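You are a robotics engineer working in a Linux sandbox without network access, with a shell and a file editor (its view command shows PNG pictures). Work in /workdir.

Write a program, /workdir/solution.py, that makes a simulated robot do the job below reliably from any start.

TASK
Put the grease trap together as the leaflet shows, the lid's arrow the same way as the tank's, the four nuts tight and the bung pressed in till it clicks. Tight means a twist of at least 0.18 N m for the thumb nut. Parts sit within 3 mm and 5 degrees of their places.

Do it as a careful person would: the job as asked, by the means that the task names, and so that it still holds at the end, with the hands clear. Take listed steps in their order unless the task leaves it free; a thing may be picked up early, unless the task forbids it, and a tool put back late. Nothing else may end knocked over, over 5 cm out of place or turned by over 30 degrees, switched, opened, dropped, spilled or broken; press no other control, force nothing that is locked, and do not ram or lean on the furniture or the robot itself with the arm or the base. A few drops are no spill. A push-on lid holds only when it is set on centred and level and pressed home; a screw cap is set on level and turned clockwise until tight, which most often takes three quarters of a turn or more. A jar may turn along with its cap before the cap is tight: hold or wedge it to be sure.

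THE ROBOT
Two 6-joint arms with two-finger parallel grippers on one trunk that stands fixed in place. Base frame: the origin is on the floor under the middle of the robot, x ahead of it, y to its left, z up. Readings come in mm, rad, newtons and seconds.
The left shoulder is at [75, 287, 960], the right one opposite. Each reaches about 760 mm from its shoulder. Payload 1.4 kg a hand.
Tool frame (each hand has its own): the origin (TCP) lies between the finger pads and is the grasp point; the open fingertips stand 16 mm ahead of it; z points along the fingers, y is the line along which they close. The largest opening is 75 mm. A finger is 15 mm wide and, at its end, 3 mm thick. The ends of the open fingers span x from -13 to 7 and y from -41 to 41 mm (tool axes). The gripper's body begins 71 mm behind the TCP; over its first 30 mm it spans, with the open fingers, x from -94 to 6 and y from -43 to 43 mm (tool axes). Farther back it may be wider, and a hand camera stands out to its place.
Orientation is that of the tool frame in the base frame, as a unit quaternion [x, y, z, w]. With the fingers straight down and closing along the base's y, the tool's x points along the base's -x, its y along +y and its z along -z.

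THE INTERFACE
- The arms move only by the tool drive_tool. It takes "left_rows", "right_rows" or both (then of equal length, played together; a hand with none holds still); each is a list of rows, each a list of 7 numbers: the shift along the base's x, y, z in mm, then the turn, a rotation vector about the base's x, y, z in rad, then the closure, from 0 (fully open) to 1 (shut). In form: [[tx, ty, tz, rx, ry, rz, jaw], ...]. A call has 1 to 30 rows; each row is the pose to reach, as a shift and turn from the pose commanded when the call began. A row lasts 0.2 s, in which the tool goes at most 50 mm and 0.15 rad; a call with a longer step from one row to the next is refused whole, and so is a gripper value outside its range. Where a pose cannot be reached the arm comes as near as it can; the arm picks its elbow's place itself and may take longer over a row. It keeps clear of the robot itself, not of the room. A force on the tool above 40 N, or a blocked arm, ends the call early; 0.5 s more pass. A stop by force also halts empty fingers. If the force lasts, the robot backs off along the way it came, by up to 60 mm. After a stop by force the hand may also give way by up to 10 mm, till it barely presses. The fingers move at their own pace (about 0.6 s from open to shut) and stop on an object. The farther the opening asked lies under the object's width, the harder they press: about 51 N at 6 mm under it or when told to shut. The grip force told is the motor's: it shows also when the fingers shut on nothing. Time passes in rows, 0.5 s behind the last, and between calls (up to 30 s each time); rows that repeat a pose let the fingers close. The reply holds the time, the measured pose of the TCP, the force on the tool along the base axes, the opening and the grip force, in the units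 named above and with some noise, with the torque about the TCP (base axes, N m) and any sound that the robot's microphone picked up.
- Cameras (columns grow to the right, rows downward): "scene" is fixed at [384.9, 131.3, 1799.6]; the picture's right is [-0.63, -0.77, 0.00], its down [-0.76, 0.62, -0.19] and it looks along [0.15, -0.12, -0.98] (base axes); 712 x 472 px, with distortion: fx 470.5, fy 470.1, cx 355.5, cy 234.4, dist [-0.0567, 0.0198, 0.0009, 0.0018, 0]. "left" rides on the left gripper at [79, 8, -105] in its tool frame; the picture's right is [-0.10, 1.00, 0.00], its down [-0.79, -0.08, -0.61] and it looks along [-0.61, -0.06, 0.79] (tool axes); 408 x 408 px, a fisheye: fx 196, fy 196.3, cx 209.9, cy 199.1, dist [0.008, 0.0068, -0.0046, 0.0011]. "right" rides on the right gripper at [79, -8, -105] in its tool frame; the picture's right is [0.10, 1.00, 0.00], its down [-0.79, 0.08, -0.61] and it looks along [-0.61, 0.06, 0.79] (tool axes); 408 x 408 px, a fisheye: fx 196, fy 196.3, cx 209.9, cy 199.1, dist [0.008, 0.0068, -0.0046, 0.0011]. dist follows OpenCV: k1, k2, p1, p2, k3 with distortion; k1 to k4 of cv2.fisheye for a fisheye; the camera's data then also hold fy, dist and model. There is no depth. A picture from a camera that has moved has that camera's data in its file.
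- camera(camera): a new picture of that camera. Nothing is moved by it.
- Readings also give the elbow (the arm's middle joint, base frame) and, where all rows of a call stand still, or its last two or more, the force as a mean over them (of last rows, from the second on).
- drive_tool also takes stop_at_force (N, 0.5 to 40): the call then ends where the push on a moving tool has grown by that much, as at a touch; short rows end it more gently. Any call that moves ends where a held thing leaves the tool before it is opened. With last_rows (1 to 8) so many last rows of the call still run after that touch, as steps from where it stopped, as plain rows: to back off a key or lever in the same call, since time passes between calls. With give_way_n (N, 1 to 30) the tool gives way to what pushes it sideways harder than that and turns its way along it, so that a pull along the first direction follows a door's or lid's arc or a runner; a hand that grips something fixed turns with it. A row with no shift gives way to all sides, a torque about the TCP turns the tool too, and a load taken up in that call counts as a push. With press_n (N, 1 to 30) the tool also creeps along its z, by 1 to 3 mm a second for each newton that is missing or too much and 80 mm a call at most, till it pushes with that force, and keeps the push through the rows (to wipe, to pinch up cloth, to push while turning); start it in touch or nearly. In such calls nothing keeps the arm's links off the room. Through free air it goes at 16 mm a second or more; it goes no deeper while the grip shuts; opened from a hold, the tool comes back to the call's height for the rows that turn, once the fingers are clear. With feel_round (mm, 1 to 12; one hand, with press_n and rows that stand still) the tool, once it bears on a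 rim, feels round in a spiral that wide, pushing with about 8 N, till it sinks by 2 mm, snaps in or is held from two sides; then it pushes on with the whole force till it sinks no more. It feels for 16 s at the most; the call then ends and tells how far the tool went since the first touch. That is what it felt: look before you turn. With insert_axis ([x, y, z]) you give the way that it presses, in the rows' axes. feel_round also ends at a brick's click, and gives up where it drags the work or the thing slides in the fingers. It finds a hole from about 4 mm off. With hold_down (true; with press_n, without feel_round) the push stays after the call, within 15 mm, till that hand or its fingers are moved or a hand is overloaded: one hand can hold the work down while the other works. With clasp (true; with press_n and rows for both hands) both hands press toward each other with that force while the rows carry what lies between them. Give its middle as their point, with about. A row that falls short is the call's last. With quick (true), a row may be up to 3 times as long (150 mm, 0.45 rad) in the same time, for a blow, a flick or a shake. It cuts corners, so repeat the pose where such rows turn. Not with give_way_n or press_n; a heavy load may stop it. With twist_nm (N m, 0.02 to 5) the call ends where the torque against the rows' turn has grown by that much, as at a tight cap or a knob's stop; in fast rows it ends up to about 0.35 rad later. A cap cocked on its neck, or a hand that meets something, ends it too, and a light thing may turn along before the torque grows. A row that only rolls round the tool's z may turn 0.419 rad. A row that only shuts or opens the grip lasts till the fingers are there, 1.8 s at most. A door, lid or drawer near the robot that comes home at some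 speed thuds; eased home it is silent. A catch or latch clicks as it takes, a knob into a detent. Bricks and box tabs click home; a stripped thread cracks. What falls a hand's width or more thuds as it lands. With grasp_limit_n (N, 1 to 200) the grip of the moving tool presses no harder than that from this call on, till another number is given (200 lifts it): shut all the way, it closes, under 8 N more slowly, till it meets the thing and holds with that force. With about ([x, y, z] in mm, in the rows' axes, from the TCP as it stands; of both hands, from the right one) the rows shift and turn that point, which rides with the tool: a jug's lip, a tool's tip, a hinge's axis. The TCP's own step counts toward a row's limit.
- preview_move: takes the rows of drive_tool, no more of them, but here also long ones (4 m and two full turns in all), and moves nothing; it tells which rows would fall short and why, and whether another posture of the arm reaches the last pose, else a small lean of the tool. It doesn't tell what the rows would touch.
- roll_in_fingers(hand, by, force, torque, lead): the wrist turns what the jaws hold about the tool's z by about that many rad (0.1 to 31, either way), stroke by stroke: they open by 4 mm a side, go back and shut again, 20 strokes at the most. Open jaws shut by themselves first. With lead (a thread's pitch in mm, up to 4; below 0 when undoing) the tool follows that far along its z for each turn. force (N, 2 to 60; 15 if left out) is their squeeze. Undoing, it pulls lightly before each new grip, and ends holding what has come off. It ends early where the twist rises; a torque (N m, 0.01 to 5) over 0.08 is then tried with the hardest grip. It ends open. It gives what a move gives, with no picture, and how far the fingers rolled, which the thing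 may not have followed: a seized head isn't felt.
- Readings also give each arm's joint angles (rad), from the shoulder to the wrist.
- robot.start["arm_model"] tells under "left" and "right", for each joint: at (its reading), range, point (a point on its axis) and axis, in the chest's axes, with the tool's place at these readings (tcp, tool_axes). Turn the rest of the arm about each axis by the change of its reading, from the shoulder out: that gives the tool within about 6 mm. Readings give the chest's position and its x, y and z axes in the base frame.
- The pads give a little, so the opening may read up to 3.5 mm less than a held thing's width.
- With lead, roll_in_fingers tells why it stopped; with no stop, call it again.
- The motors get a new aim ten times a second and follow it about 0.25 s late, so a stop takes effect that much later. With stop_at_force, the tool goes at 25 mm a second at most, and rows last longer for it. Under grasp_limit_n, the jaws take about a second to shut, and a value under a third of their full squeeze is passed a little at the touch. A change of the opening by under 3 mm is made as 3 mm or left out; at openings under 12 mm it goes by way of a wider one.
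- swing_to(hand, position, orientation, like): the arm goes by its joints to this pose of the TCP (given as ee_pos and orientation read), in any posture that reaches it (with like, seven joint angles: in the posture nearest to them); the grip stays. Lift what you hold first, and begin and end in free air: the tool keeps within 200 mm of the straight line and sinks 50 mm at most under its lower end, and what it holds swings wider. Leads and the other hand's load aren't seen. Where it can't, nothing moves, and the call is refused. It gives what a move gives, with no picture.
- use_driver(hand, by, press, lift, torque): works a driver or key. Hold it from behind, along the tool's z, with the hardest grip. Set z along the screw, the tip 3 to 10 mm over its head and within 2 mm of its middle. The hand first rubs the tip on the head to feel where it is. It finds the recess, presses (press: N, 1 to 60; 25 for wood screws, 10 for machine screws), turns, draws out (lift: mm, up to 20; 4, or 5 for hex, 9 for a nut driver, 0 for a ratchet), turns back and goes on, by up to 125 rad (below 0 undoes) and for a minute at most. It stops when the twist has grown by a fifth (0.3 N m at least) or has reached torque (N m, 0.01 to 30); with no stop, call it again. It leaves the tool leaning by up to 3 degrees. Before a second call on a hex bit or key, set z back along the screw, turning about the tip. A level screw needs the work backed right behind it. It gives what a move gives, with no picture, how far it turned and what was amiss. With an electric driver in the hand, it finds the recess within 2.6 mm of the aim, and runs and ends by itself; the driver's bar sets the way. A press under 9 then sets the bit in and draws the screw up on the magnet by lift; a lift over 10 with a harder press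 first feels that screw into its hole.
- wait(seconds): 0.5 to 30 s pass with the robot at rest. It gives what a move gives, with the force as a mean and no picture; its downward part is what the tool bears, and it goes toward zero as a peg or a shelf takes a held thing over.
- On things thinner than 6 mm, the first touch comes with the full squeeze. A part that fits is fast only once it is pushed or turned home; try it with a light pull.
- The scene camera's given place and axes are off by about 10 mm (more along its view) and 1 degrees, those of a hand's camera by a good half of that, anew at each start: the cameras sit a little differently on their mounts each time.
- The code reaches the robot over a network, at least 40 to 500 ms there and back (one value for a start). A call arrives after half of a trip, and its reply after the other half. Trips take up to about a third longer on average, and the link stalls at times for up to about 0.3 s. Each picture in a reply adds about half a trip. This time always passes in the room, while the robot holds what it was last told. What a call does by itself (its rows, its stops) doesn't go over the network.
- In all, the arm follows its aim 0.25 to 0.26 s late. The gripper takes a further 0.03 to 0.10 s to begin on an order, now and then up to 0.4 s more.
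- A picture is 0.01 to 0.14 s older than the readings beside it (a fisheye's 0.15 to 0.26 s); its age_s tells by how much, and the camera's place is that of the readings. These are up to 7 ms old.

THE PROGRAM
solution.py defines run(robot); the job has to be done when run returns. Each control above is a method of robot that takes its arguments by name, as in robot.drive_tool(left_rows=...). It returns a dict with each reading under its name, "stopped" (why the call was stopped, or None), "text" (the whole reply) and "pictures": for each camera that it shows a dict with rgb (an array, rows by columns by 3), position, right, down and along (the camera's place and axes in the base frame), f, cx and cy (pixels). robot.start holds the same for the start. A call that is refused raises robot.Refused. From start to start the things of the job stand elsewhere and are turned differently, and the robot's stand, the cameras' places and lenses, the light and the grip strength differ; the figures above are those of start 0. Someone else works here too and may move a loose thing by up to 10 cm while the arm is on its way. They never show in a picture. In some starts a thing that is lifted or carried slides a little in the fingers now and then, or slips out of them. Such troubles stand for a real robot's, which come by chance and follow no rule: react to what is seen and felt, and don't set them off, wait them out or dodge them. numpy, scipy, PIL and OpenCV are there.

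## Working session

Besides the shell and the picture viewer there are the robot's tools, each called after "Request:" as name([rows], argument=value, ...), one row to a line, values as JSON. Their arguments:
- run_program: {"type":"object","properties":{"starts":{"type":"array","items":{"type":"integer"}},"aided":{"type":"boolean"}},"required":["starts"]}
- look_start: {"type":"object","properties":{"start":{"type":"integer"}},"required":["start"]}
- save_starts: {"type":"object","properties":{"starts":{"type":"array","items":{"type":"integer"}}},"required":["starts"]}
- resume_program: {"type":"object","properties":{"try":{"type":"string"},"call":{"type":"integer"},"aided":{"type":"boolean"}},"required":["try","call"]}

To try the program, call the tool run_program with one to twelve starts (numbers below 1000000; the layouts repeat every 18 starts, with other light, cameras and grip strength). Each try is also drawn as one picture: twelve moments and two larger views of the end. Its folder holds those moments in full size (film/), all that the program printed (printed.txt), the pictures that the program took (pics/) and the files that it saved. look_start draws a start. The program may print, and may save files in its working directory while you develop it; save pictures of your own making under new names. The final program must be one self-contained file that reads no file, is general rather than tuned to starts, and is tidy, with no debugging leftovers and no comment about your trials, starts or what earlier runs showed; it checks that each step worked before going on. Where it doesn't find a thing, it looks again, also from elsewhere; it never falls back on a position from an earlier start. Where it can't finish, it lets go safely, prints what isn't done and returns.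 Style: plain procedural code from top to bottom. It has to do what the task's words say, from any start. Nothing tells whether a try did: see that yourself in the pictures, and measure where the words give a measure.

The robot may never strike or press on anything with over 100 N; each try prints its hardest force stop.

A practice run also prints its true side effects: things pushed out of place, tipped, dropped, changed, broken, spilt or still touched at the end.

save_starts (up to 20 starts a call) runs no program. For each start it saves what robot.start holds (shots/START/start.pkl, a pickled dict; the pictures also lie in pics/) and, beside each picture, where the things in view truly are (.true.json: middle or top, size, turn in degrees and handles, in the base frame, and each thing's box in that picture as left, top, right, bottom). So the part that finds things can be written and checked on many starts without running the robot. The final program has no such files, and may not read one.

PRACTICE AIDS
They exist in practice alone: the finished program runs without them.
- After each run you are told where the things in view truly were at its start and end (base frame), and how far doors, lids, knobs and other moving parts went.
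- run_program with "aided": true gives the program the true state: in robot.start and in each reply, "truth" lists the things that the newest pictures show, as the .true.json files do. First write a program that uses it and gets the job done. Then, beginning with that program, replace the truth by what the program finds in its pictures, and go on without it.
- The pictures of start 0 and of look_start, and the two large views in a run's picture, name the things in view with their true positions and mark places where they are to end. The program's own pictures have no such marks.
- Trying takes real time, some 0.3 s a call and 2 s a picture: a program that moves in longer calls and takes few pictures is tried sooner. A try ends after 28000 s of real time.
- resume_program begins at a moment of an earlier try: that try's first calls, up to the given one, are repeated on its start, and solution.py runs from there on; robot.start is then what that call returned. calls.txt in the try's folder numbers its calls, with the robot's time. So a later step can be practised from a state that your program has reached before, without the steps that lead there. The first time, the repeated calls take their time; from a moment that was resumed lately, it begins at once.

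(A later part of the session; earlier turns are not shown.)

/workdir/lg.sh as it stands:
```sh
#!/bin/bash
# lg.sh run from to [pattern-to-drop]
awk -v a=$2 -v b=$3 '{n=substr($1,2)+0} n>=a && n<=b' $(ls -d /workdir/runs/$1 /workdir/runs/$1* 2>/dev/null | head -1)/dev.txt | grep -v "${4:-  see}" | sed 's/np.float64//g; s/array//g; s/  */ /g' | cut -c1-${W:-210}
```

```bash
cd /workdir && ./lg.sh 033_start14 0 200; echo; ./lg.sh 033_start1/ 0 200
```

```text
[0] == done finding the kit t=0 real=3
[0] far 0 402.05
[0] == done bringing the tank within reach t=0 real=3
[0] plan screen -24.93 left lean -2.5 [ -3.3 -42. 74.9] 76.00 take reach/room 7 3.30 short 24 leave reach/room [43, 67] -1.30
[4] plan screen -55.79 left lean -2.5 [ -3.3 -50. 74.9] 76.00 take reach/room -3 3.30 short 26 leave reach/room [60, 80] -1.30
[6] crept 2.91
[8] crept 2.38
[16] truth screen [289.3 26.5 0. ] yaw 0.00 tilt 0 | belief [290.9 21.9 0.3] yaw 0.5 tilt 0.2
[18] closing in [-11.2 -1.9 -2.5 0.6 -0.5 -1.2] F [-0.4 -1. 1.3] T [3. 1. 4.] open 25.90 grip 0.10 lag [ -4.2 28.4 -13.2 9.9 -6.6 4.2]
[23] closing in [-1.7 -0.2 -0.2 0.5 -0.1 -0.6] F [-7. 2.7 1. ] T [3. 1. 5.] open 25.90 grip 0.10 lag [ -3.6 5.4 2.3 -15.9 -6.6 4.7]
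[23] closed in [-1.7 -0.2 -0.2 0.5 -0.1 -0.6]
[23] == round screen t=36 real=26
[24] shut F [-4.5 0.6 1.1] T [-16. 13. 14.] open 2.50 grip 53.40 lag [ -3.3 1.7 12.1 -21.6 -7.3 4.6]
[25] lifted 0.00 15.27 [10.1 2.9 1.4 0. 0.5 -0.1] F [ 1.6 -0.8 -3.5] T [-7. -5. 2.] open 2.50 grip 53.60 lag [ -1.3 -15.2 -15. 24.1 -0.5 -12.5]
[26] lifted 1.50 39.80 [-12.4 -1.8 -1.7 0. -1.1 -1.2] F [ 6. -3.1 -2.8] T [-8. 5. 2.] open 2.50 grip 54.20 lag [ -0.1 -8.5 -22.6 21.5 12.6 7.2]
[28] load screen (109, (0.81), (25.3), ([0.1, 0.3, 0.2, 0.1, 0. , 0. ])) (109, (0.81), (24.7), ([0.1, 0.3, 0.2, 0.1, 0. , 0. ]))
[28] truth screen [288.9 23.7 40. ] yaw 0.00 tilt 5 | belief [289.7 17.3 41.2] yaw -0.0 tilt 5.2
[28] == took screen t=42 real=32
[31] load screen (109, (0.86), (31.0), ([-0. , 0.4, 0.3, 0.1, 0. , 0.1])) (109, (0.86), (31.0), ([-0. , 0.3, 0.4, 0.1, 0. , 0.1]))
[31] truth screen [-34.8 1.3 142. ] yaw 0.00 tilt 6 | belief [-34.2 0.4 143.3] yaw -0.5 tilt 5.8
[33] load screen (109, (0.84), (28.8), ([0. , 0.2, 0.2, 0.1, 0. , 0.1])) (107, (0.84), (29.1), ([ 0. , 0.3, 0.3, 0.1, -0. , 0.1]))
[33] truth screen [-38.6 -0.3 121. ] yaw 0.00 tilt 6 | belief [-37.8 -0.9 122.1] yaw -0.0 tilt 5.7
[35] load screen (111, (0.86), (31.2), ([0. , 0.2, 0.1, 0. , 0. , 0.1])) (109, (0.85), (30.2), ([-0. , 0.2, 0.4, 0.1, 0. , 0.1]))
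[35] truth screen [-35.6 0.7 126. ] yaw 0.00 tilt 6 | belief [-35. -0.8 126.1] yaw -0.2 tilt 6.0
[41] load screen (47, (0.84), (11.8), ([ 0.1, 0.2, 0.1, 0.1, -0. , 0.1])) (50, (0.84), (12.5), ([ 0.1, 0.2, 2.8, 0.1, -0. , 0.1]))
[41] truth screen [-35.8 -0.7 80. ] yaw 0.00 tilt 0 | belief [-35.3 -1. 81.2] yaw -0.1 tilt 0.3
[41] in slot [ -0.6 -61.1 63.3 -0.4 58.9 63.1] F [ 0.6 -1.9 0.9] T [-1. 7. 7.] open 2.50 grip 53.80 lag [ -6.2 8.7 11.2 -10.4 -9. -11.4]
[43] load screen
[43] truth screen [-35.2 -1.5 41. ] yaw 0.00 tilt 0 | belief [-35. -0.7 42.5] yaw -0.5 tilt 0.1
[43] down 26 0 [ 0.8 24.5 0. ] F [ 0.4 -0.7 1.7] T [-6. 4. 2.] open 2.50 grip 54.00 lag [-0.8 7.3 10.3 -0.5 -2.7 -5.1]
[47] crept 1.86
[49] truth screen [-35.8 -0.7 18. ] yaw 0.00 tilt 0 | belief [-35. -0.2 18.7] yaw -0.2 tilt 0.3
[49] left True [0.1 0.7 0.3]
[49] == done screen t=78 real=63
[49] plan baffle 11.97 left lean -2.5 [-3.4 0. 76.9] 44.00 take reach/room 14 9.30 short 0 leave reach/room [164, 118] 16.10
[55] truth baffle [189.1 24.8 0. ] yaw 0.00 tilt 0 | belief [190.1 24.9 0.2] yaw -0.2 tilt 0.2
[57] closing in [-6.7 -4.5 -4.1 1. -0.8 -0.7] F [-0.7 -0.6 1.1] T [1. 2. 3.] open 26.60 grip 0.10 lag [ -4. 25.8 -14.2 8.7 -8.1 -4.1]
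[62] closing in [ 2.1 2.6 -0.5 -0. -0. 0.3] F [-5.7 1. 1.1] T [ 3. -6. 1.] open 26.60 grip 0.10 lag [ 2.6 15.7 0.8 12. -8.4 -2.6]
[65] closing in [ 0.3 0.6 0.1 0.3 -0.2 -0. ] F [ 3.5 -0.9 -0.5] T [-4. 2. -3.] open 26.60 grip 0.00 lag [-3. 7.1 -2.9 5.4 5.3 -1.2]
[65] closed in [ 0.3 0.6 0.1 0.3 -0.2 -0. ]
[65] == round baffle t=98 real=77
[66] shut F [ 1.7 -1.5 0.3] T [1. 4. 7.] open 1.90 grip 53.80 lag [-2.2 7.1 -4.2 7.3 5.6 0.2]
[67] lifted 0.00 25.05 [-0.1 -1.2 1.5 0.2 -0.4 -0.2] F [ 5.5 -0.9 -0.4] T [ 0. 2. -3.] open 1.90 grip 54.10 lag [ 0.1 -14.2 -18.7 23.1 -5. -0.4]
[69] load baffle (136, (0.78), (37.6), ([ 0.1, 0.2, 0.1, 0. , 0. , -0. ])) (136, (0.78), (37.5), ([ 0.1, 0.1, 0.2, 0. , 0. , -0. ]))
[69] truth baffle [191.7 23. 40. ] yaw 0.00 tilt 4 | belief [192.1 25. 41.7] yaw -0.3 tilt 4.4
[69] == took baffle t=103 real=82
[72] crept 1.77
[74] load baffle (136, (0.79), (36.7), ([-0.2, 0.1, 0. , 0. , 0.2, 0.1])) (136, (0.79), (36.6), ([-0.2, 0. , 0.1, 0. , 0.2, 0.1]))
[74] truth baffle [ 10. -5. 147.] yaw 0.00 tilt 6 | belief [ 10.9 -1.4 148. ] yaw -0.2 tilt 6.0
[76] load baffle (136, (0.79), (35.9), ([-0.1, 0.2, 0.1, 0.1, 0.2, 0.1])) (136, (0.79), (36.0), ([-0.1, 0.1, 0.1, 0.1, 0.2, 0.1]))
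[76] truth baffle [ 8.6 -4.8 125. ] yaw 1.00 tilt 6 | belief [ 10.5 -1.4 126.2] yaw 0.0 tilt 6.2
[82] load baffle (92, (0.8), (22.1), ([ 0.5, 0.4, 0.2, 0.2, -0.1, -0.1])) (115, (0.75), (25.6), ([ 0.2, 0.5, 14.5, 0.2, -0. , 0. ]))
[82] SLID
[82] truth baffle [ 9.8 -1.4 85. ] yaw 1.00 tilt 0 | belief [ 10.4 2.5 100.7] yaw 0.4 tilt 1.0
[82] in slot [ 1.1 -56.7 81.6 0.2 63.3 83.7] F [ 0.8 -0.4 1.4] T [2. 3. 1.] open 1.90 grip 54.10 lag [ -3.6 15.7 11.9 2.7 -18.8 -7.5]
[82] TROUBLE baffle the baffle does not enter its slot
[82] == trouble baffle t=126 real=98
[86] load baffle (140, (0.71), (26.3), ([-0.1, 0.6, 0.5, 0.1, 0.1, 0.1])) (135, (0.79), (34.6), ([ -0.2, -0.2, -14.5, -0. , 0.2, 0.1]))
[86] SLID
[86] truth baffle [ 9.6 -2.8 134. ] yaw 0.00 tilt 6 | belief [ 10.3 0.6 135. ] yaw -0.1 tilt 6.4
[88] load baffle (136, (0.79), (36.2), ([-0.1, -0. , -0. , -0. , 0.1, 0. ])) (136, (0.79), (36.4), ([-0.1, 0. , -0. , 0. , 0.1, 0. ]))
[88] truth baffle [ 10.2 -3.6 125. ] yaw 1.00 tilt 6 | belief [ 11.1 0.3 126. ] yaw 0.1 tilt 6.5
[90] load baffle (136, (0.78), (35.5), ([-0.1, -0. , 0. , 0. , 0.1, 0. ])) (135, (0.78), (35.3), ([-0.1, 0. , 0.1, 0. , 0.1, 0. ]))
[90] truth baffle [ 9.2 -5.6 124. ] yaw 0.00 tilt 6 | belief [ 9.7 -2.1 125.1] yaw -0.1 tilt 6.1
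[96] load baffle (92, (0.78), (22.5), ([ 0.3, 0.2, 0.3, 0.1, -0.1, -0.1])) (104, (0.81), (26.8), ([ 0.1, 0.2, 18.8, 0. , 0. , 0. ]))
[96] SLID
[96] truth baffle [ 9.8 -1.4 86. ] yaw 1.00 tilt 0 | belief [ 10.4 2.4 105.7] yaw 0.3 tilt 0.9
[96] in slot [ 0.9 -56.9 86.7 0.2 63.1 88.6] F [-0.3 -0.3 0.5] T [4. 3. 7.] open 1.90 grip 53.80 lag [ -4.6 17.2 11.2 1.1 -18.4 -6. ]
[96] TROUBLE baffle the baffle does not enter its slot
[96] == trouble baffle t=148 real=114
[96] EXC Traceback (most recent call last):
 File "solution.py", line 1825, in attempt
 step(argument)
 ~~~~^^^^^^^^^^
 File "solution.py", line 1565, in fit_plate
 raise Trouble(f"the {name} does not enter its slot")
<run_path>.Trouble: the baffle does not enter its slot

During handling of the above exception, another exception occurred:

Traceback (most recent call last):
 File "solution.py", line 1928, in run
 try: main(robot)
 ~~~~^^^^^^^
 File "solution.py", line 1861, in run
 while steps and attempt(*steps[0]):
 ~~~~~~~^^^^^^^^^^^
 File "solution.py", line 1940, in attempt
 S.step=what; r=_att0(what,*a)
 ~~~~~^^^^^^^^^
 File "solution.py", line 1831, in attempt
 checkpoint("trouble " + what) #dev
 ~~~~~~~~~~^^^^^^^^^^^^^^^^^^^
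 File "solution.py", line 1947, in checkpoint
 if DEV.get('stop')==label or DEV['nt']>=DEV.get('troubles',99): raise SystemExit
 ^^^^^^^^^^^^^^^^
SystemExit

[96] end real=114

[0] == done finding the kit t=0 real=3
[0] far 0 445.31
[0] == done bringing the tank within reach t=0 real=3
[0] plan screen -5.00 left lean 0.0 [ 0. -42. 75.] 72.00 take reach/room 26 10.70 short 24 leave reach/room [37, 78] -1.30
[4] plan screen -5.20 left lean 0.0 [ 0. -42. 75.] 72.00 take reach/room 29 11.10 short 24 leave reach/room [25, 69] -1.30
[6] crept 1.87
[10] truth screen [289.5 24.9 0. ] yaw 0.00 tilt 0 | belief [290.7 23.6 0.5] yaw 0.3 tilt 0.1
[12] closing in [-0.2 0.8 -1.2 0.1 -0.2 0.2] F [-3.8 1.1 2.1] T [ 4. -3. 4.] open 25.80 grip 0.00 lag [-5.5 16.5 5.5 0.8 -9.6 -0.7]
[16] closing in [ 0.6 -0.7 0.3 0.3 -0. -0. ] F [ 2.5 -2.1 -2. ] T [-1. 3. -1.] open 25.80 grip 0.00 lag [ -3.1 -19. -3.2 5.5 6.3 2.8]
[16] closed in [ 0.6 -0.7 0.3 0.3 -0. -0. ]
[16] == round screen t=30 real=24
[17] shut F [ 2. -0.8 0.8] T [-4. -2. -4.] open 2.40 grip 52.60 lag [ -3.2 -18.7 -2.9 3.8 6.3 1.8]
[18] lifted 0.00 21.46 [4.2 0.5 1.8 0.1 0. 0.1] F [ 2.6 0. -3.2] T [0. 0. 3.] open 2.40 grip 51.60 lag [ 0.7 -17.6 -24.2 27.4 -5.3 6.6]
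[20] load screen (113, (0.85), (32.4), ([0.1, 0.3, 0. , 0.1, 0. , 0. ])) (113, (0.85), (32.4), ([0.1, 0.3, 0. , 0.1, 0. , 0. ]))
[20] truth screen [293.1 20. 32. ] yaw 0.00 tilt 0 | belief [293.4 19. 33.8] yaw -0.1 tilt 0.2
[20] == took screen t=36 real=29
[23] load screen (117, (0.81), (22.7), ([ 0.2, -1. , -1.4, -0.7, -0.1, 0.3])) (116, (0.81), (24.5), ([ 0.2, -0.8, -1.8, -0.8, -0. , 0.3]))
[23] truth screen [-37.4 -7. 137. ] yaw 0.00 tilt 2 | belief [-36.6 -3. 142.3] yaw -0.3 tilt 5.5
[25] load screen (114, (0.73), (13.9), ([ 0.4, -0.2, 0.8, -0.6, -0.2, 0.3])) (114, (0.8), (23.4), ([ 0.4, -0.1, -4.2, -0.2, -0.2, 0.3]))
[25] truth screen [-35.3 -6.3 119. ] yaw 0.00 tilt 2 | belief [-35.8 -2.9 123.6] yaw -0.3 tilt 5.7
[30] load screen (113, (0.74), (15.5), ([ 0.3, -0.3, 0.7, -0.6, -0.1, 0.2])) (125, (0.76), (24.2), ([ 0.6, 0.7, -7.2, 0.5, -0.3, 0.2]))
[30] SLID
[30] truth screen [-34.6 -5.6 121. ] yaw 0.00 tilt 3 | belief [-34.5 -0.8 119.3] yaw -0.0 tilt 6.7
[34] load screen (124, (0.75), (23.9), ([ 0.4, 0.5, 0.5, 0.2, -0.1, 0. ])) (132, (0.71), (23.3), ([ 0.3, 0.4, -4.8, 0.3, -0.1, -0. ]))
[34] truth screen [-33.1 -6.9 126. ] yaw 0.00 tilt 3 | belief [-33.9 -2.5 124.3] yaw -0.2 tilt 6.6
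[38] load screen (125, (0.73), (23.1), ([ 0.4, 0.4, 0.5, 0.1, -0.1, 0. ])) (127, (0.74), (23.5), ([ 0.4, 0.2, 0.2, 0.1, -0.1, -0. ]))
[38] truth screen [-35.3 -4.9 127. ] yaw 0.00 tilt 2 | belief [-35.4 -0.9 125.3] yaw -0.1 tilt 6.3
[44] load screen (97, (0.8), (22.0), ([-0. , 0.2, 0.1, 0.1, -0. , 0.3])) (99, (0.8), (22.4), ([-0.1, 0.1, 0.3, 0. , 0. , 0.3]))
[44] truth screen [-34. 2.2 105. ] yaw 2.00 tilt 2 | belief [-33.1 6.8 102.8] yaw 1.1 tilt 3.2
[44] in slot [ 4.5 -51.1 82.1 1.9 68.8 87.6] F [-3.3 -2.6 8.8] T [-18. 36. 5.] open 2.50 grip 51.80 lag [ -5.2 33.1 25.5 17.5 -33.9 4.8]
[44] TROUBLE screen the screen does not enter its slot
[44] == trouble screen t=72 real=59
[48] load screen (125, (0.82), (26.4), ([ 0.3, 0.1, 1.3, -0.3, -0.1, 0.1])) (122, (0.82), (30.4), ([ 0.3, -0. , 1.8, -0.2, -0.1, 0.1]))
[48] truth screen [-36.7 -6.3 149. ] yaw 0.00 tilt 1 | belief [-36.9 -0.4 147.1] yaw 0.2 tilt 6.0
[50] load screen (124, (0.72), (21.8), ([ 0.2, 0.3, -0.1, 0.2, -0.1, 0.1])) (130, (0.77), (26.3), ([ 0.3, 0.6, -3.1, 0.4, -0.1, 0.1]))
[50] truth screen [-36.7 -6.3 123. ] yaw 0.00 tilt 1 | belief [-37.2 -1.8 121.7] yaw 0.2 tilt 5.5
[54] load screen (125, (0.72), (21.8), ([ 0.5, 0.1, 0.3, -0.2, -0.1, 0.1])) (130, (0.74), (23.1), ([ 0.5, 0.3, -2.7, 0.2, -0.2, 0. ]))
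[54] truth screen [-35.3 -6.3 128. ] yaw 0.00 tilt 1 | belief [-35.2 -1.4 126.3] yaw -0.0 tilt 6.3
[60] load screen (105, (0.76), (18.9), ([-0.2, -0. , -0. , -0. , -0. , 0.4])) (109, (0.76), (19.5), ([-0.2, -0. , -0.2, -0. , 0. , 0.4]))
[60] truth screen [-31.1 -0.5 109. ] yaw 2.00 tilt 3 | belief [-30.8 4.9 107.7] yaw 1.1 tilt 4.1
[60] in slot [ 6.8 -52.1 86.1 4.4 67.6 93.6] F [-12.1 -8. 11.2] T [-1. 29. 12.] open 2.50 grip 52.00 lag [-22.2 40.9 23. 27. -52.5 10.1]
[60] TROUBLE screen the screen does not enter its slot
[60] == trouble screen t=96 real=82
[60] EXC Traceback (most recent call last):
 File "solution.py", line 1825, in attempt
 step(argument)
 ~~~~^^^^^^^^^^
 File "solution.py", line 1565, in fit_plate
 raise Trouble(f"the {name} does not enter its slot")
<run_path>.Trouble: the screen does not enter its slot

During handling of the above exception, another exception occurred:

Traceback (most recent call last):
 File "solution.py", line 1928, in run
 try: main(robot)
 ~~~~^^^^^^^
 File "solution.py", line 1861, in run
 while steps and attempt(*steps[0]):
 ~~~~~~~^^^^^^^^^^^
 File "solution.py", line 1940, in attempt
 S.step=what; r=_att0(what,*a)
 ~~~~~^^^^^^^^^
 File "solution.py", line 1831, in attempt
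 checkpoint("trouble " + what) #dev
 ~~~~~~~~~~^^^^^^^^^^^^^^^^^^^
 File "solution.py", line 1947, in checkpoint
 if DEV.get('stop')==label or DEV['nt']>=DEV.get('troubles',99): raise SystemExit
 ^^^^^^^^^^^^^^^^
SystemExit

[60] end real=82
```

```bash
cd /workdir && wc -l src/*.py
```

```text
   74 src/a_math.py
  103 src/b_shapes.py
  164 src/c_vision.py
  183 src/d_things.py
  213 src/e_filter.py
  216 src/f_motion.py
  200 src/g_survey.py
  323 src/h_grip.py
  389 src/i_steps.py
 1865 total
```

```bash
cd /workdir && cat src/h_grip.py
```

```text
# ---------------------------------------------------------------- taking and leaving

ALL_ROUND, BOTH_WAYS = np.arange(0, 360, 15) * DEG, (0, np.pi)
PAD = np.array([2., 0, 10])  # the middle of the pads' ends, in the tool's frame
HARDEST = 200
# For each thing: the opening to take it, its width in the fingers, the opening to leave it, its height above the pads.
JAWS = {"strainer": (72, 57, 63, 22), "pipe": (44, 26.5, 35, 26), "lid": (34, 15, 34, 30), "bung": (36, 16, 30, 25),
        **{name: (26, 2.9, 14, 36) for name in SLOT_X}, **{nut: (42, 27, 42, 25) for nut in NUTS}}


def grip_at(point, tilt, bearing=0.):
    """The tool's pose that has the pads' ends at a point, fingers tilted toward the bearing."""
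    return pose(point, tool_axes(bearing, tilt)) @ pose(-PAD)


def grip_above(height, tilt, bearing=0.):
    """The grip on an upright round thing that keeps the fingertips just above a height."""
    return grip_at((0, 0, height + 4.8 * np.cos(tilt) + 5.4 * np.sin(tilt)), tilt, bearing)


def backed(tool, height):
    """The tool drawn up and back, in the upright plane between its fingers."""
    ahead = unit(np.cross(tool[:3, 1], UP))
    return pose(height * (UP - ahead * np.clip(ahead @ tool[:3, 2], -.5, .5))) @ tool


def hand_room(tool, opening, scene):
    """How near the hand comes to the things of a scene; its body counts as a little larger than it is."""
    return min(distance(apply(tool, fingers_at(opening)), scene), distance(apply(tool, BODY_POINTS), scene) - 3)


def ease(hand, tool, opening, scene, rise):
    """How well the hand gets to a pose from above; negative if it hardly does."""
    reach = min(reach_margin(hand, tool), reach_margin(hand, raised(tool, rise)) + 3)
    if reach < -10:
        return reach - 100
    room = min(hand_room(M, opening, scene) for M in (tool, backed(tool, 15), backed(tool, 36), raised(tool, 30)))
    q = true_joints(hand, tool)[0]
    return (.35 * min(reach, 22) + 3 * min(reach - 6, 0) + 4 * min(room - 4, 0) + .15 * min(room, 20)
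            - 2 * abs(q[4] - np.pi / 2) - abs(q[5]))


def opening_for(name):
    return JAWS[name][2 if S.parent[name] == "tank" and name != "lid" else 0]


def stop_short(name, tool, scene):
    """How far above its place a thing must be left to slide on, for the hand to keep clear of the tank."""
    heights = range(0, 40, 2) if name in ("strainer", *SLOT_X) else [0]
    return next((h for h in heights if hand_room(raised(tool, h), JAWS[name][2], scene) > 2), heights[-1])


def leaving_ease(hand, name, tool, scene, rise):
    short = stop_short(name, tool, scene) if reach_margin(hand, tool) > -10 else 0
    return ease(hand, raised(tool, short), JAWS[name][2], scene, rise - short) - .5 * short


def stand(name):
    """The pose of a thing if it stood quite upright."""
    return pose(where(name)[:3, 3], rot_z(heading(where(name)[:3, 0])))


def choose_grip(name, styles, turns, goal, rise):
    """Picks the hand and the style of grip that suit both where the thing is and where it is to go.

    Gives the score, the hand, and the tool's pose on the thing for taking and for leaving.
    A plate may be taken with the little lean that its rack allows."""
    scene, start, end = obstacles(name), stand(name), where("tank") @ goal
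    leans = (0, -2.5, 2.5) if name in SLOT_X and S.parent[name] == "board" else (0,)
    options = []
    for hand in HANDS:
        for style, cost in styles:
            grips = [pose(R=rot_z(turn)) @ style for turn in turns]
            leave, k = max((leaving_ease(hand, name, end @ grip, scene, rise), k) for k, grip in enumerate(grips))
            takes = [(pose(R=rot_y(lean * DEG)) @ grip, 1.5 * abs(lean)) for lean in leans for grip in grips]
            options += [(ease(hand, start @ grip, opening_for(name), scene, 20) - extra + leave - cost, hand, grip, grips[k])
                        for grip, extra in takes]
    plan = max(options, key=lambda option: option[0])
    log("plan", name, float(plan[0]), plan[1], "lean %.1f" % (plan[2][2, 1] / DEG), apply(plan[2], PAD), np.arccos(-plan[3][2, 2]) / DEG, "take reach/room", round(reach_margin(plan[1], start @ plan[2])), round(hand_room(start @ plan[2], opening_for(name), scene), 1), "short", stop_short(name, end @ plan[3], scene), "leave reach/room", [round(reach_margin(plan[1], raised(end @ plan[3], h))) for h in (0, rise)], round(hand_room(end @ plan[3], JAWS[name][2], scene), 1))  #dev
    return plan


def park(hand):
    bearing = .5 * SIDE[hand]
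    travel(hand, pose(shoulder(hand) + rot_z(bearing) @ (250, 0, 60), tool_axes(bearing, 0)))


def use(hand):
    """Takes the other hand out of the way and lets this one get its bearings."""
    other = HANDS[hand == "left"]
    if S.working != hand and (S.working or np.linalg.norm((where(other)[:3, 3] - where("tank")[:3, 3])[:2]) < 520):
        park(other)
    S.working = hand
    if hand not in S.oriented:
        for k, spot in enumerate([(-40 * SIDE[hand], -130, 290), (40, -60, 240)]):
            spot = apply(where("tank"), spot)
            tool = pose(spot, tool_axes(heading(spot - shoulder(hand)) - .5 * k * SIDE[hand], 25 * DEG))
            travel(hand, leaned_into_reach(hand, tool), FULL_OPENING)
            picture = snapshot(hand)
            see_kit(picture)
            for name in S.parent:
                see(picture, name, least=.62)
            see_fingers(picture)
            find(picture, "tank")
        S.oriented.append(hand)


def in_fingers(hand, name):
    return S.jaw[hand] > .99 and abs(S.opening[hand] - JAWS[name][1]) < min(3.2, .6 * JAWS[name][1])


def see_load(picture):
    """Checks that the carried thing lies in the fingers as before, and notes it if it has slid."""
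    name, before = held_by(picture["camera"]), S.cov.copy()
    still = try_fit(picture, name)[0]
    if name not in SLOT_X:
        loosen(name, (2, .1, 2, .1 * DEG, 2.5 * DEG, .1 * DEG), inverse(local_pose(name)) @ pose(PAD))
    loosen(name, (0, 0, min(9, SHAPES[name]["edges"][:, 2].max() / 5), 0, 0, 0))
    slid, seen, H = try_fit(picture, name)
    log("  load", name, *[(f["count"], round(f["match"], 2), round(f["score"], 1), between(seen, f["pose"]) * (1, 1, 1, 57, 57, 57)) for f in (still, slid) if f])  #dev
    gain = slid["score"] - (still["score"] if still else 0) if slid and slid["match"] > .6 else 0
    if gain > 2 and np.linalg.norm(between(seen, slid["pose"]) * (1, 1, 1, 60, 60, 60)) > (4.5 if name in SLOT_X else 1.5):
        log("  SLID")  #dev
        absorb(picture["camera"], name, slid, seen, H)
    else:
        S.cov = before


def watch(hand, *names):
    """Looks at the tank, which a touch may have shifted, at the named things, and at what the hand carries."""
    loosen("tank", (.4, .4, 0, 0, 0, .1 * DEG))
    found = look(hand, "tank", *names)
    name = held_by(hand)
    if name and not in_fingers(hand, name):
        raise Trouble(f"the {name} has left the fingers")
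    if name:
        see_load(S.picture)
        tell(name)  #dev
    return found


def confirm(hand, name):
    """Makes sure that a thing is where it is thought to be, before the hand closes in on it."""
    picture = snapshot(hand)
    if not see(picture, "board", least=GOOD_MATCH):
        see_kit(picture)
    if name != "tank":
        see(picture, "tank", least=GOOD_MATCH)
    before = where(name)
    if name == "tank" and S.parent["lid"] == "tank" and see(picture, "lid", least=GOOD_MATCH):
        see(picture, "tank")
    elif not find(picture, name):
        seek(hand, name)
        raise Trouble(f"the {name} was not where it was thought to be")
    if np.linalg.norm(between(before, where(name)) * (1, 1, 1, 0, 0, 60 * (name not in ROUND))) > 20:
        raise Trouble(f"the {name} has moved")


def close_in(hand, name, grip, opening, hover):
    """Brings the open fingers round a thing, to a tool pose given in its frame."""
    use(hand)
    loosen(name, (1, 1, 0, 0, 2 * DEG * (name in SLOT_X), .5 * DEG))
    travel(hand, leaned_into_reach(hand, raised(backed(stand(name) @ grip, hover), 30)), opening)
    confirm(hand, name)
    move(hand, backed(stand(name) @ grip, hover), 10)
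    confirm(hand, name)
    settle(hand, backed(stand(name) @ grip, hover), 1.5, 4)
    tell(name) if name != "tank" else 0  #dev
    move(hand, stand(name) @ grip, 8)
    for _ in range(3):
        look(hand, "board", *{"tank", name})
        log("closing in", between(stand(name) @ grip, where(hand)) * (1, 1, 1, 57, 57, 57), *rd(hand))  #dev
        if (np.array(miss(hand, stand(name) @ grip, PAD)) < (1.2, 1.8, .018)).all():
            break
        settle(hand, stand(name) @ grip, 1, 1.5, .015, PAD)
    log("closed in", between(stand(name) @ grip, where(hand)) * (1, 1, 1, 57, 57, 57))  #dev
    if max(miss(hand, stand(name) @ grip, PAD)) > 6:
        raise Trouble(f"the fingers do not get round the {name}")


def lift_out(hand, name):
    """Lifts the thing just gripped straight up, pulling a little harder while it sticks."""
    start, foot = where(hand), where(name)[2, 3]
    for pull in (0, 1.5, 3, 5):
        poses = line(where(hand), raised(start, 26), 5)
        drive(hand, pressing(hand, poses, [pull * UP] * len(poses), [where(name)[:3, 3]] * len(poses)))
        log("lifted", float(pull), where(name)[2, 3] - foot, between(raised(start, 26), where(hand)) * (1, 1, 1, 57, 57, 57), *rd(hand))  #dev
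        if where(name)[2, 3] > foot + 20:
            return True
    return False


def take(name, styles, turns, goal, rise):
    """Grips a thing, unless it is held already, lifts it a little and notes how it lies between the fingers."""
    if S.parent[name] in HANDS:
        return S.parent[name]
    score, hand, grip, leave = choose_grip(name, styles, turns, goal, rise)
    if hand not in S.oriented:
        use(hand)
        score, hand, grip, leave = choose_grip(name, styles, turns, goal, rise)
    if score < -100:
        raise Trouble(f"no hand reaches both the {name} and its place")
    close_in(hand, name, grip, opening_for(name), JAWS[name][3])
    checkpoint("round " + name)  #dev
    lies, support, place = inverse(where(hand)) @ stand(name) @ grip, S.parent[name], where(name)
    set_jaws(hand, 0, HARDEST)
    log("shut", *rd(hand))  #dev
    if not in_fingers(hand, name):
        raise Trouble(f"the {name} is not in the fingers")
    if support == "board":
        S.source[name] = place
    lies = pose(lies[:3, 3] * (1, 0, 1), rot_y(turn_vector(lies[:3, :3])[1]))
    put(name, hand, where(hand) @ lies @ inverse(leave), np.zeros(6))
    loosen(name, (.7, .3, .7, .5 * DEG, .7 * DEG, .5 * DEG), leave @ pose(PAD))
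    if not lift_out(hand, name) or not in_fingers(hand, name):
        put(name, support, place)
        raise Trouble(f"the {name} does not come up")
    move(hand, leaned_into_reach(hand, backed(where(hand), 12)), 7)
    look(hand, "board", name)
    see_load(S.picture)
    tell(name)  #dev
    checkpoint("took " + name)  #dev
    return hand


def tool_for(name, place):
    """The tool's pose that has the carried thing at a place in the tank's frame."""
    return where("tank") @ place @ inverse(local_pose(name))


def off(name, place):
    """How far a thing is from a place in the tank's frame: level, in height, and in tilt."""
    gap = between(where("tank") @ place, where(name))
    return np.hypot(gap[0], gap[1]), gap[2], np.hypot(gap[3], gap[4])


def carry(hand, name, place):
    """Carries the thing to a place in the tank's frame and makes sure that the tank is still there."""
    travel(hand, leaned_into_reach(hand, tool_for(name, place)))
    confirm(hand, "tank")


def line_up(hand, name, place, level, angle, *names):
    """Lowers the carried thing to a place and corrects it by sight."""
    watch(hand, *names)
    guide(hand, name, [place], 7)
    for _ in range(4):
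        watch(hand, *names)
        aim, point = tool_for(name, place), local_pose(name)[:3, 3]
        if (np.array(miss(hand, aim, point)) <= (1.2 * level, 3.5, 1.2 * angle)).all():
            break
        settle(hand, aim, level, 3, angle, point)


def guide(hand, name, places, step=5):
    """Leads the carried thing through places in the tank's frame."""
    poses = [where(hand)]
    for place in places:
        poses += line(poses[-1], tool_for(name, place), step)
    drive(hand, commands_along(hand, poses[1:]))


def pressing(hand, poses, forces, spots):
    """Joint commands that follow the poses and push at a spot of each with a force (N)."""
    return [q + arm_jacobian(hand, q, spot)[:3].T @ force / 1000 / STIFFNESS
            for q, force, spot in zip(commands_along(hand, poses), forces, spots)]


def jiggle(hand, name, place, spot, force, size, turn=0., rows=28):
    """Presses a spot of the carried thing down and rubs it to and fro about its place, to find a hole or a slot."""
    tool, at = tool_for(name, place), apply(where("tank") @ place, spot)
    t = np.arange(1, rows + 1)
    fade = np.minimum(1, (rows - t) / 3)
    angle = heading(where("tank")[:3, 0]) + (RANDOM.uniform(0, 7) + .27 * t) * (name not in SLOT_X)
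    shifts = np.c_[np.cos(angle), np.sin(angle), 0 * t] * (size * fade * np.sin(t * np.pi / 4))[:, None]
    poses = [pose(at + shift, rot_z(yaw)) @ pose(-at) @ tool for shift, yaw in zip(shifts, turn * fade * np.sin(.6 * t))]
    ways = unit(np.diff(shifts, axis=0, prepend=0))
    drive(hand, pressing(hand, poses, force * (.3 * ways - UP), at + shifts))


def let_go(hand, opening, rise):
    """Eases off whatever push there is, opens the fingers and draws the hand up."""
    tool = where(hand)
    drive(hand, [wanted_joints(hand, tool)] * 3, [S.jaw[hand], closure(opening), closure(opening)])
    move(hand, leaned_into_reach(hand, raised(tool, rise)), 7)


def leave_thing(hand, name, rise=35):
    """Lets go of the thing in or on the tank."""
    put(name, "tank", where(name), (.8, .8, 1.2, .7 * DEG, .7 * DEG, .7 * DEG))
    let_go(hand, JAWS[name][2], rise)


def look_down_on(hand, spot, turn=0.):
    """Takes the empty hand to a spot in the tank's frame, with its camera looking at the tank."""
    spot = apply(where("tank"), spot)
    travel(hand, leaned_into_reach(hand, pose(spot, tool_axes(heading(spot - shoulder(hand)) + turn, 20 * DEG))))


def check_seat(hand, name, goal, level=2.5, height=4.5):
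    """Makes sure that a thing that was let go sits in its place."""
    found = watch(hand, *({"lid", name} if S.parent["lid"] == "tank" else {name}))[name]
    tell(name)  #dev
    log("left", found, np.array(off(name, goal)) * (1, 1, 57))  #dev
    if found is False or (np.array(off(name, goal)) > (level, height, 4 * DEG)).any():
        raise Trouble(f"the {name} does not sit in its place")


def recover():
    """Brings the working hand into a safe state after a step went wrong."""
    hand = S.working
    name = held_by(hand)
    if name and not in_fingers(hand, name):
        last = where(name)
        put(name, "board", pose((*last[:2, 3], ground(last[:3, 3])), rot_z(heading(last[:3, 0]))))
        let_go(hand, max(JAWS[name][2], 20), 50)
        seek(hand, name)
    elif name:
        move(hand, leaned_into_reach(hand, raised(where(hand), 20)), 7)
    elif hand:
        let_go(hand, S.opening[hand] + 12 * (S.jaw[hand] > .99), 50)
```

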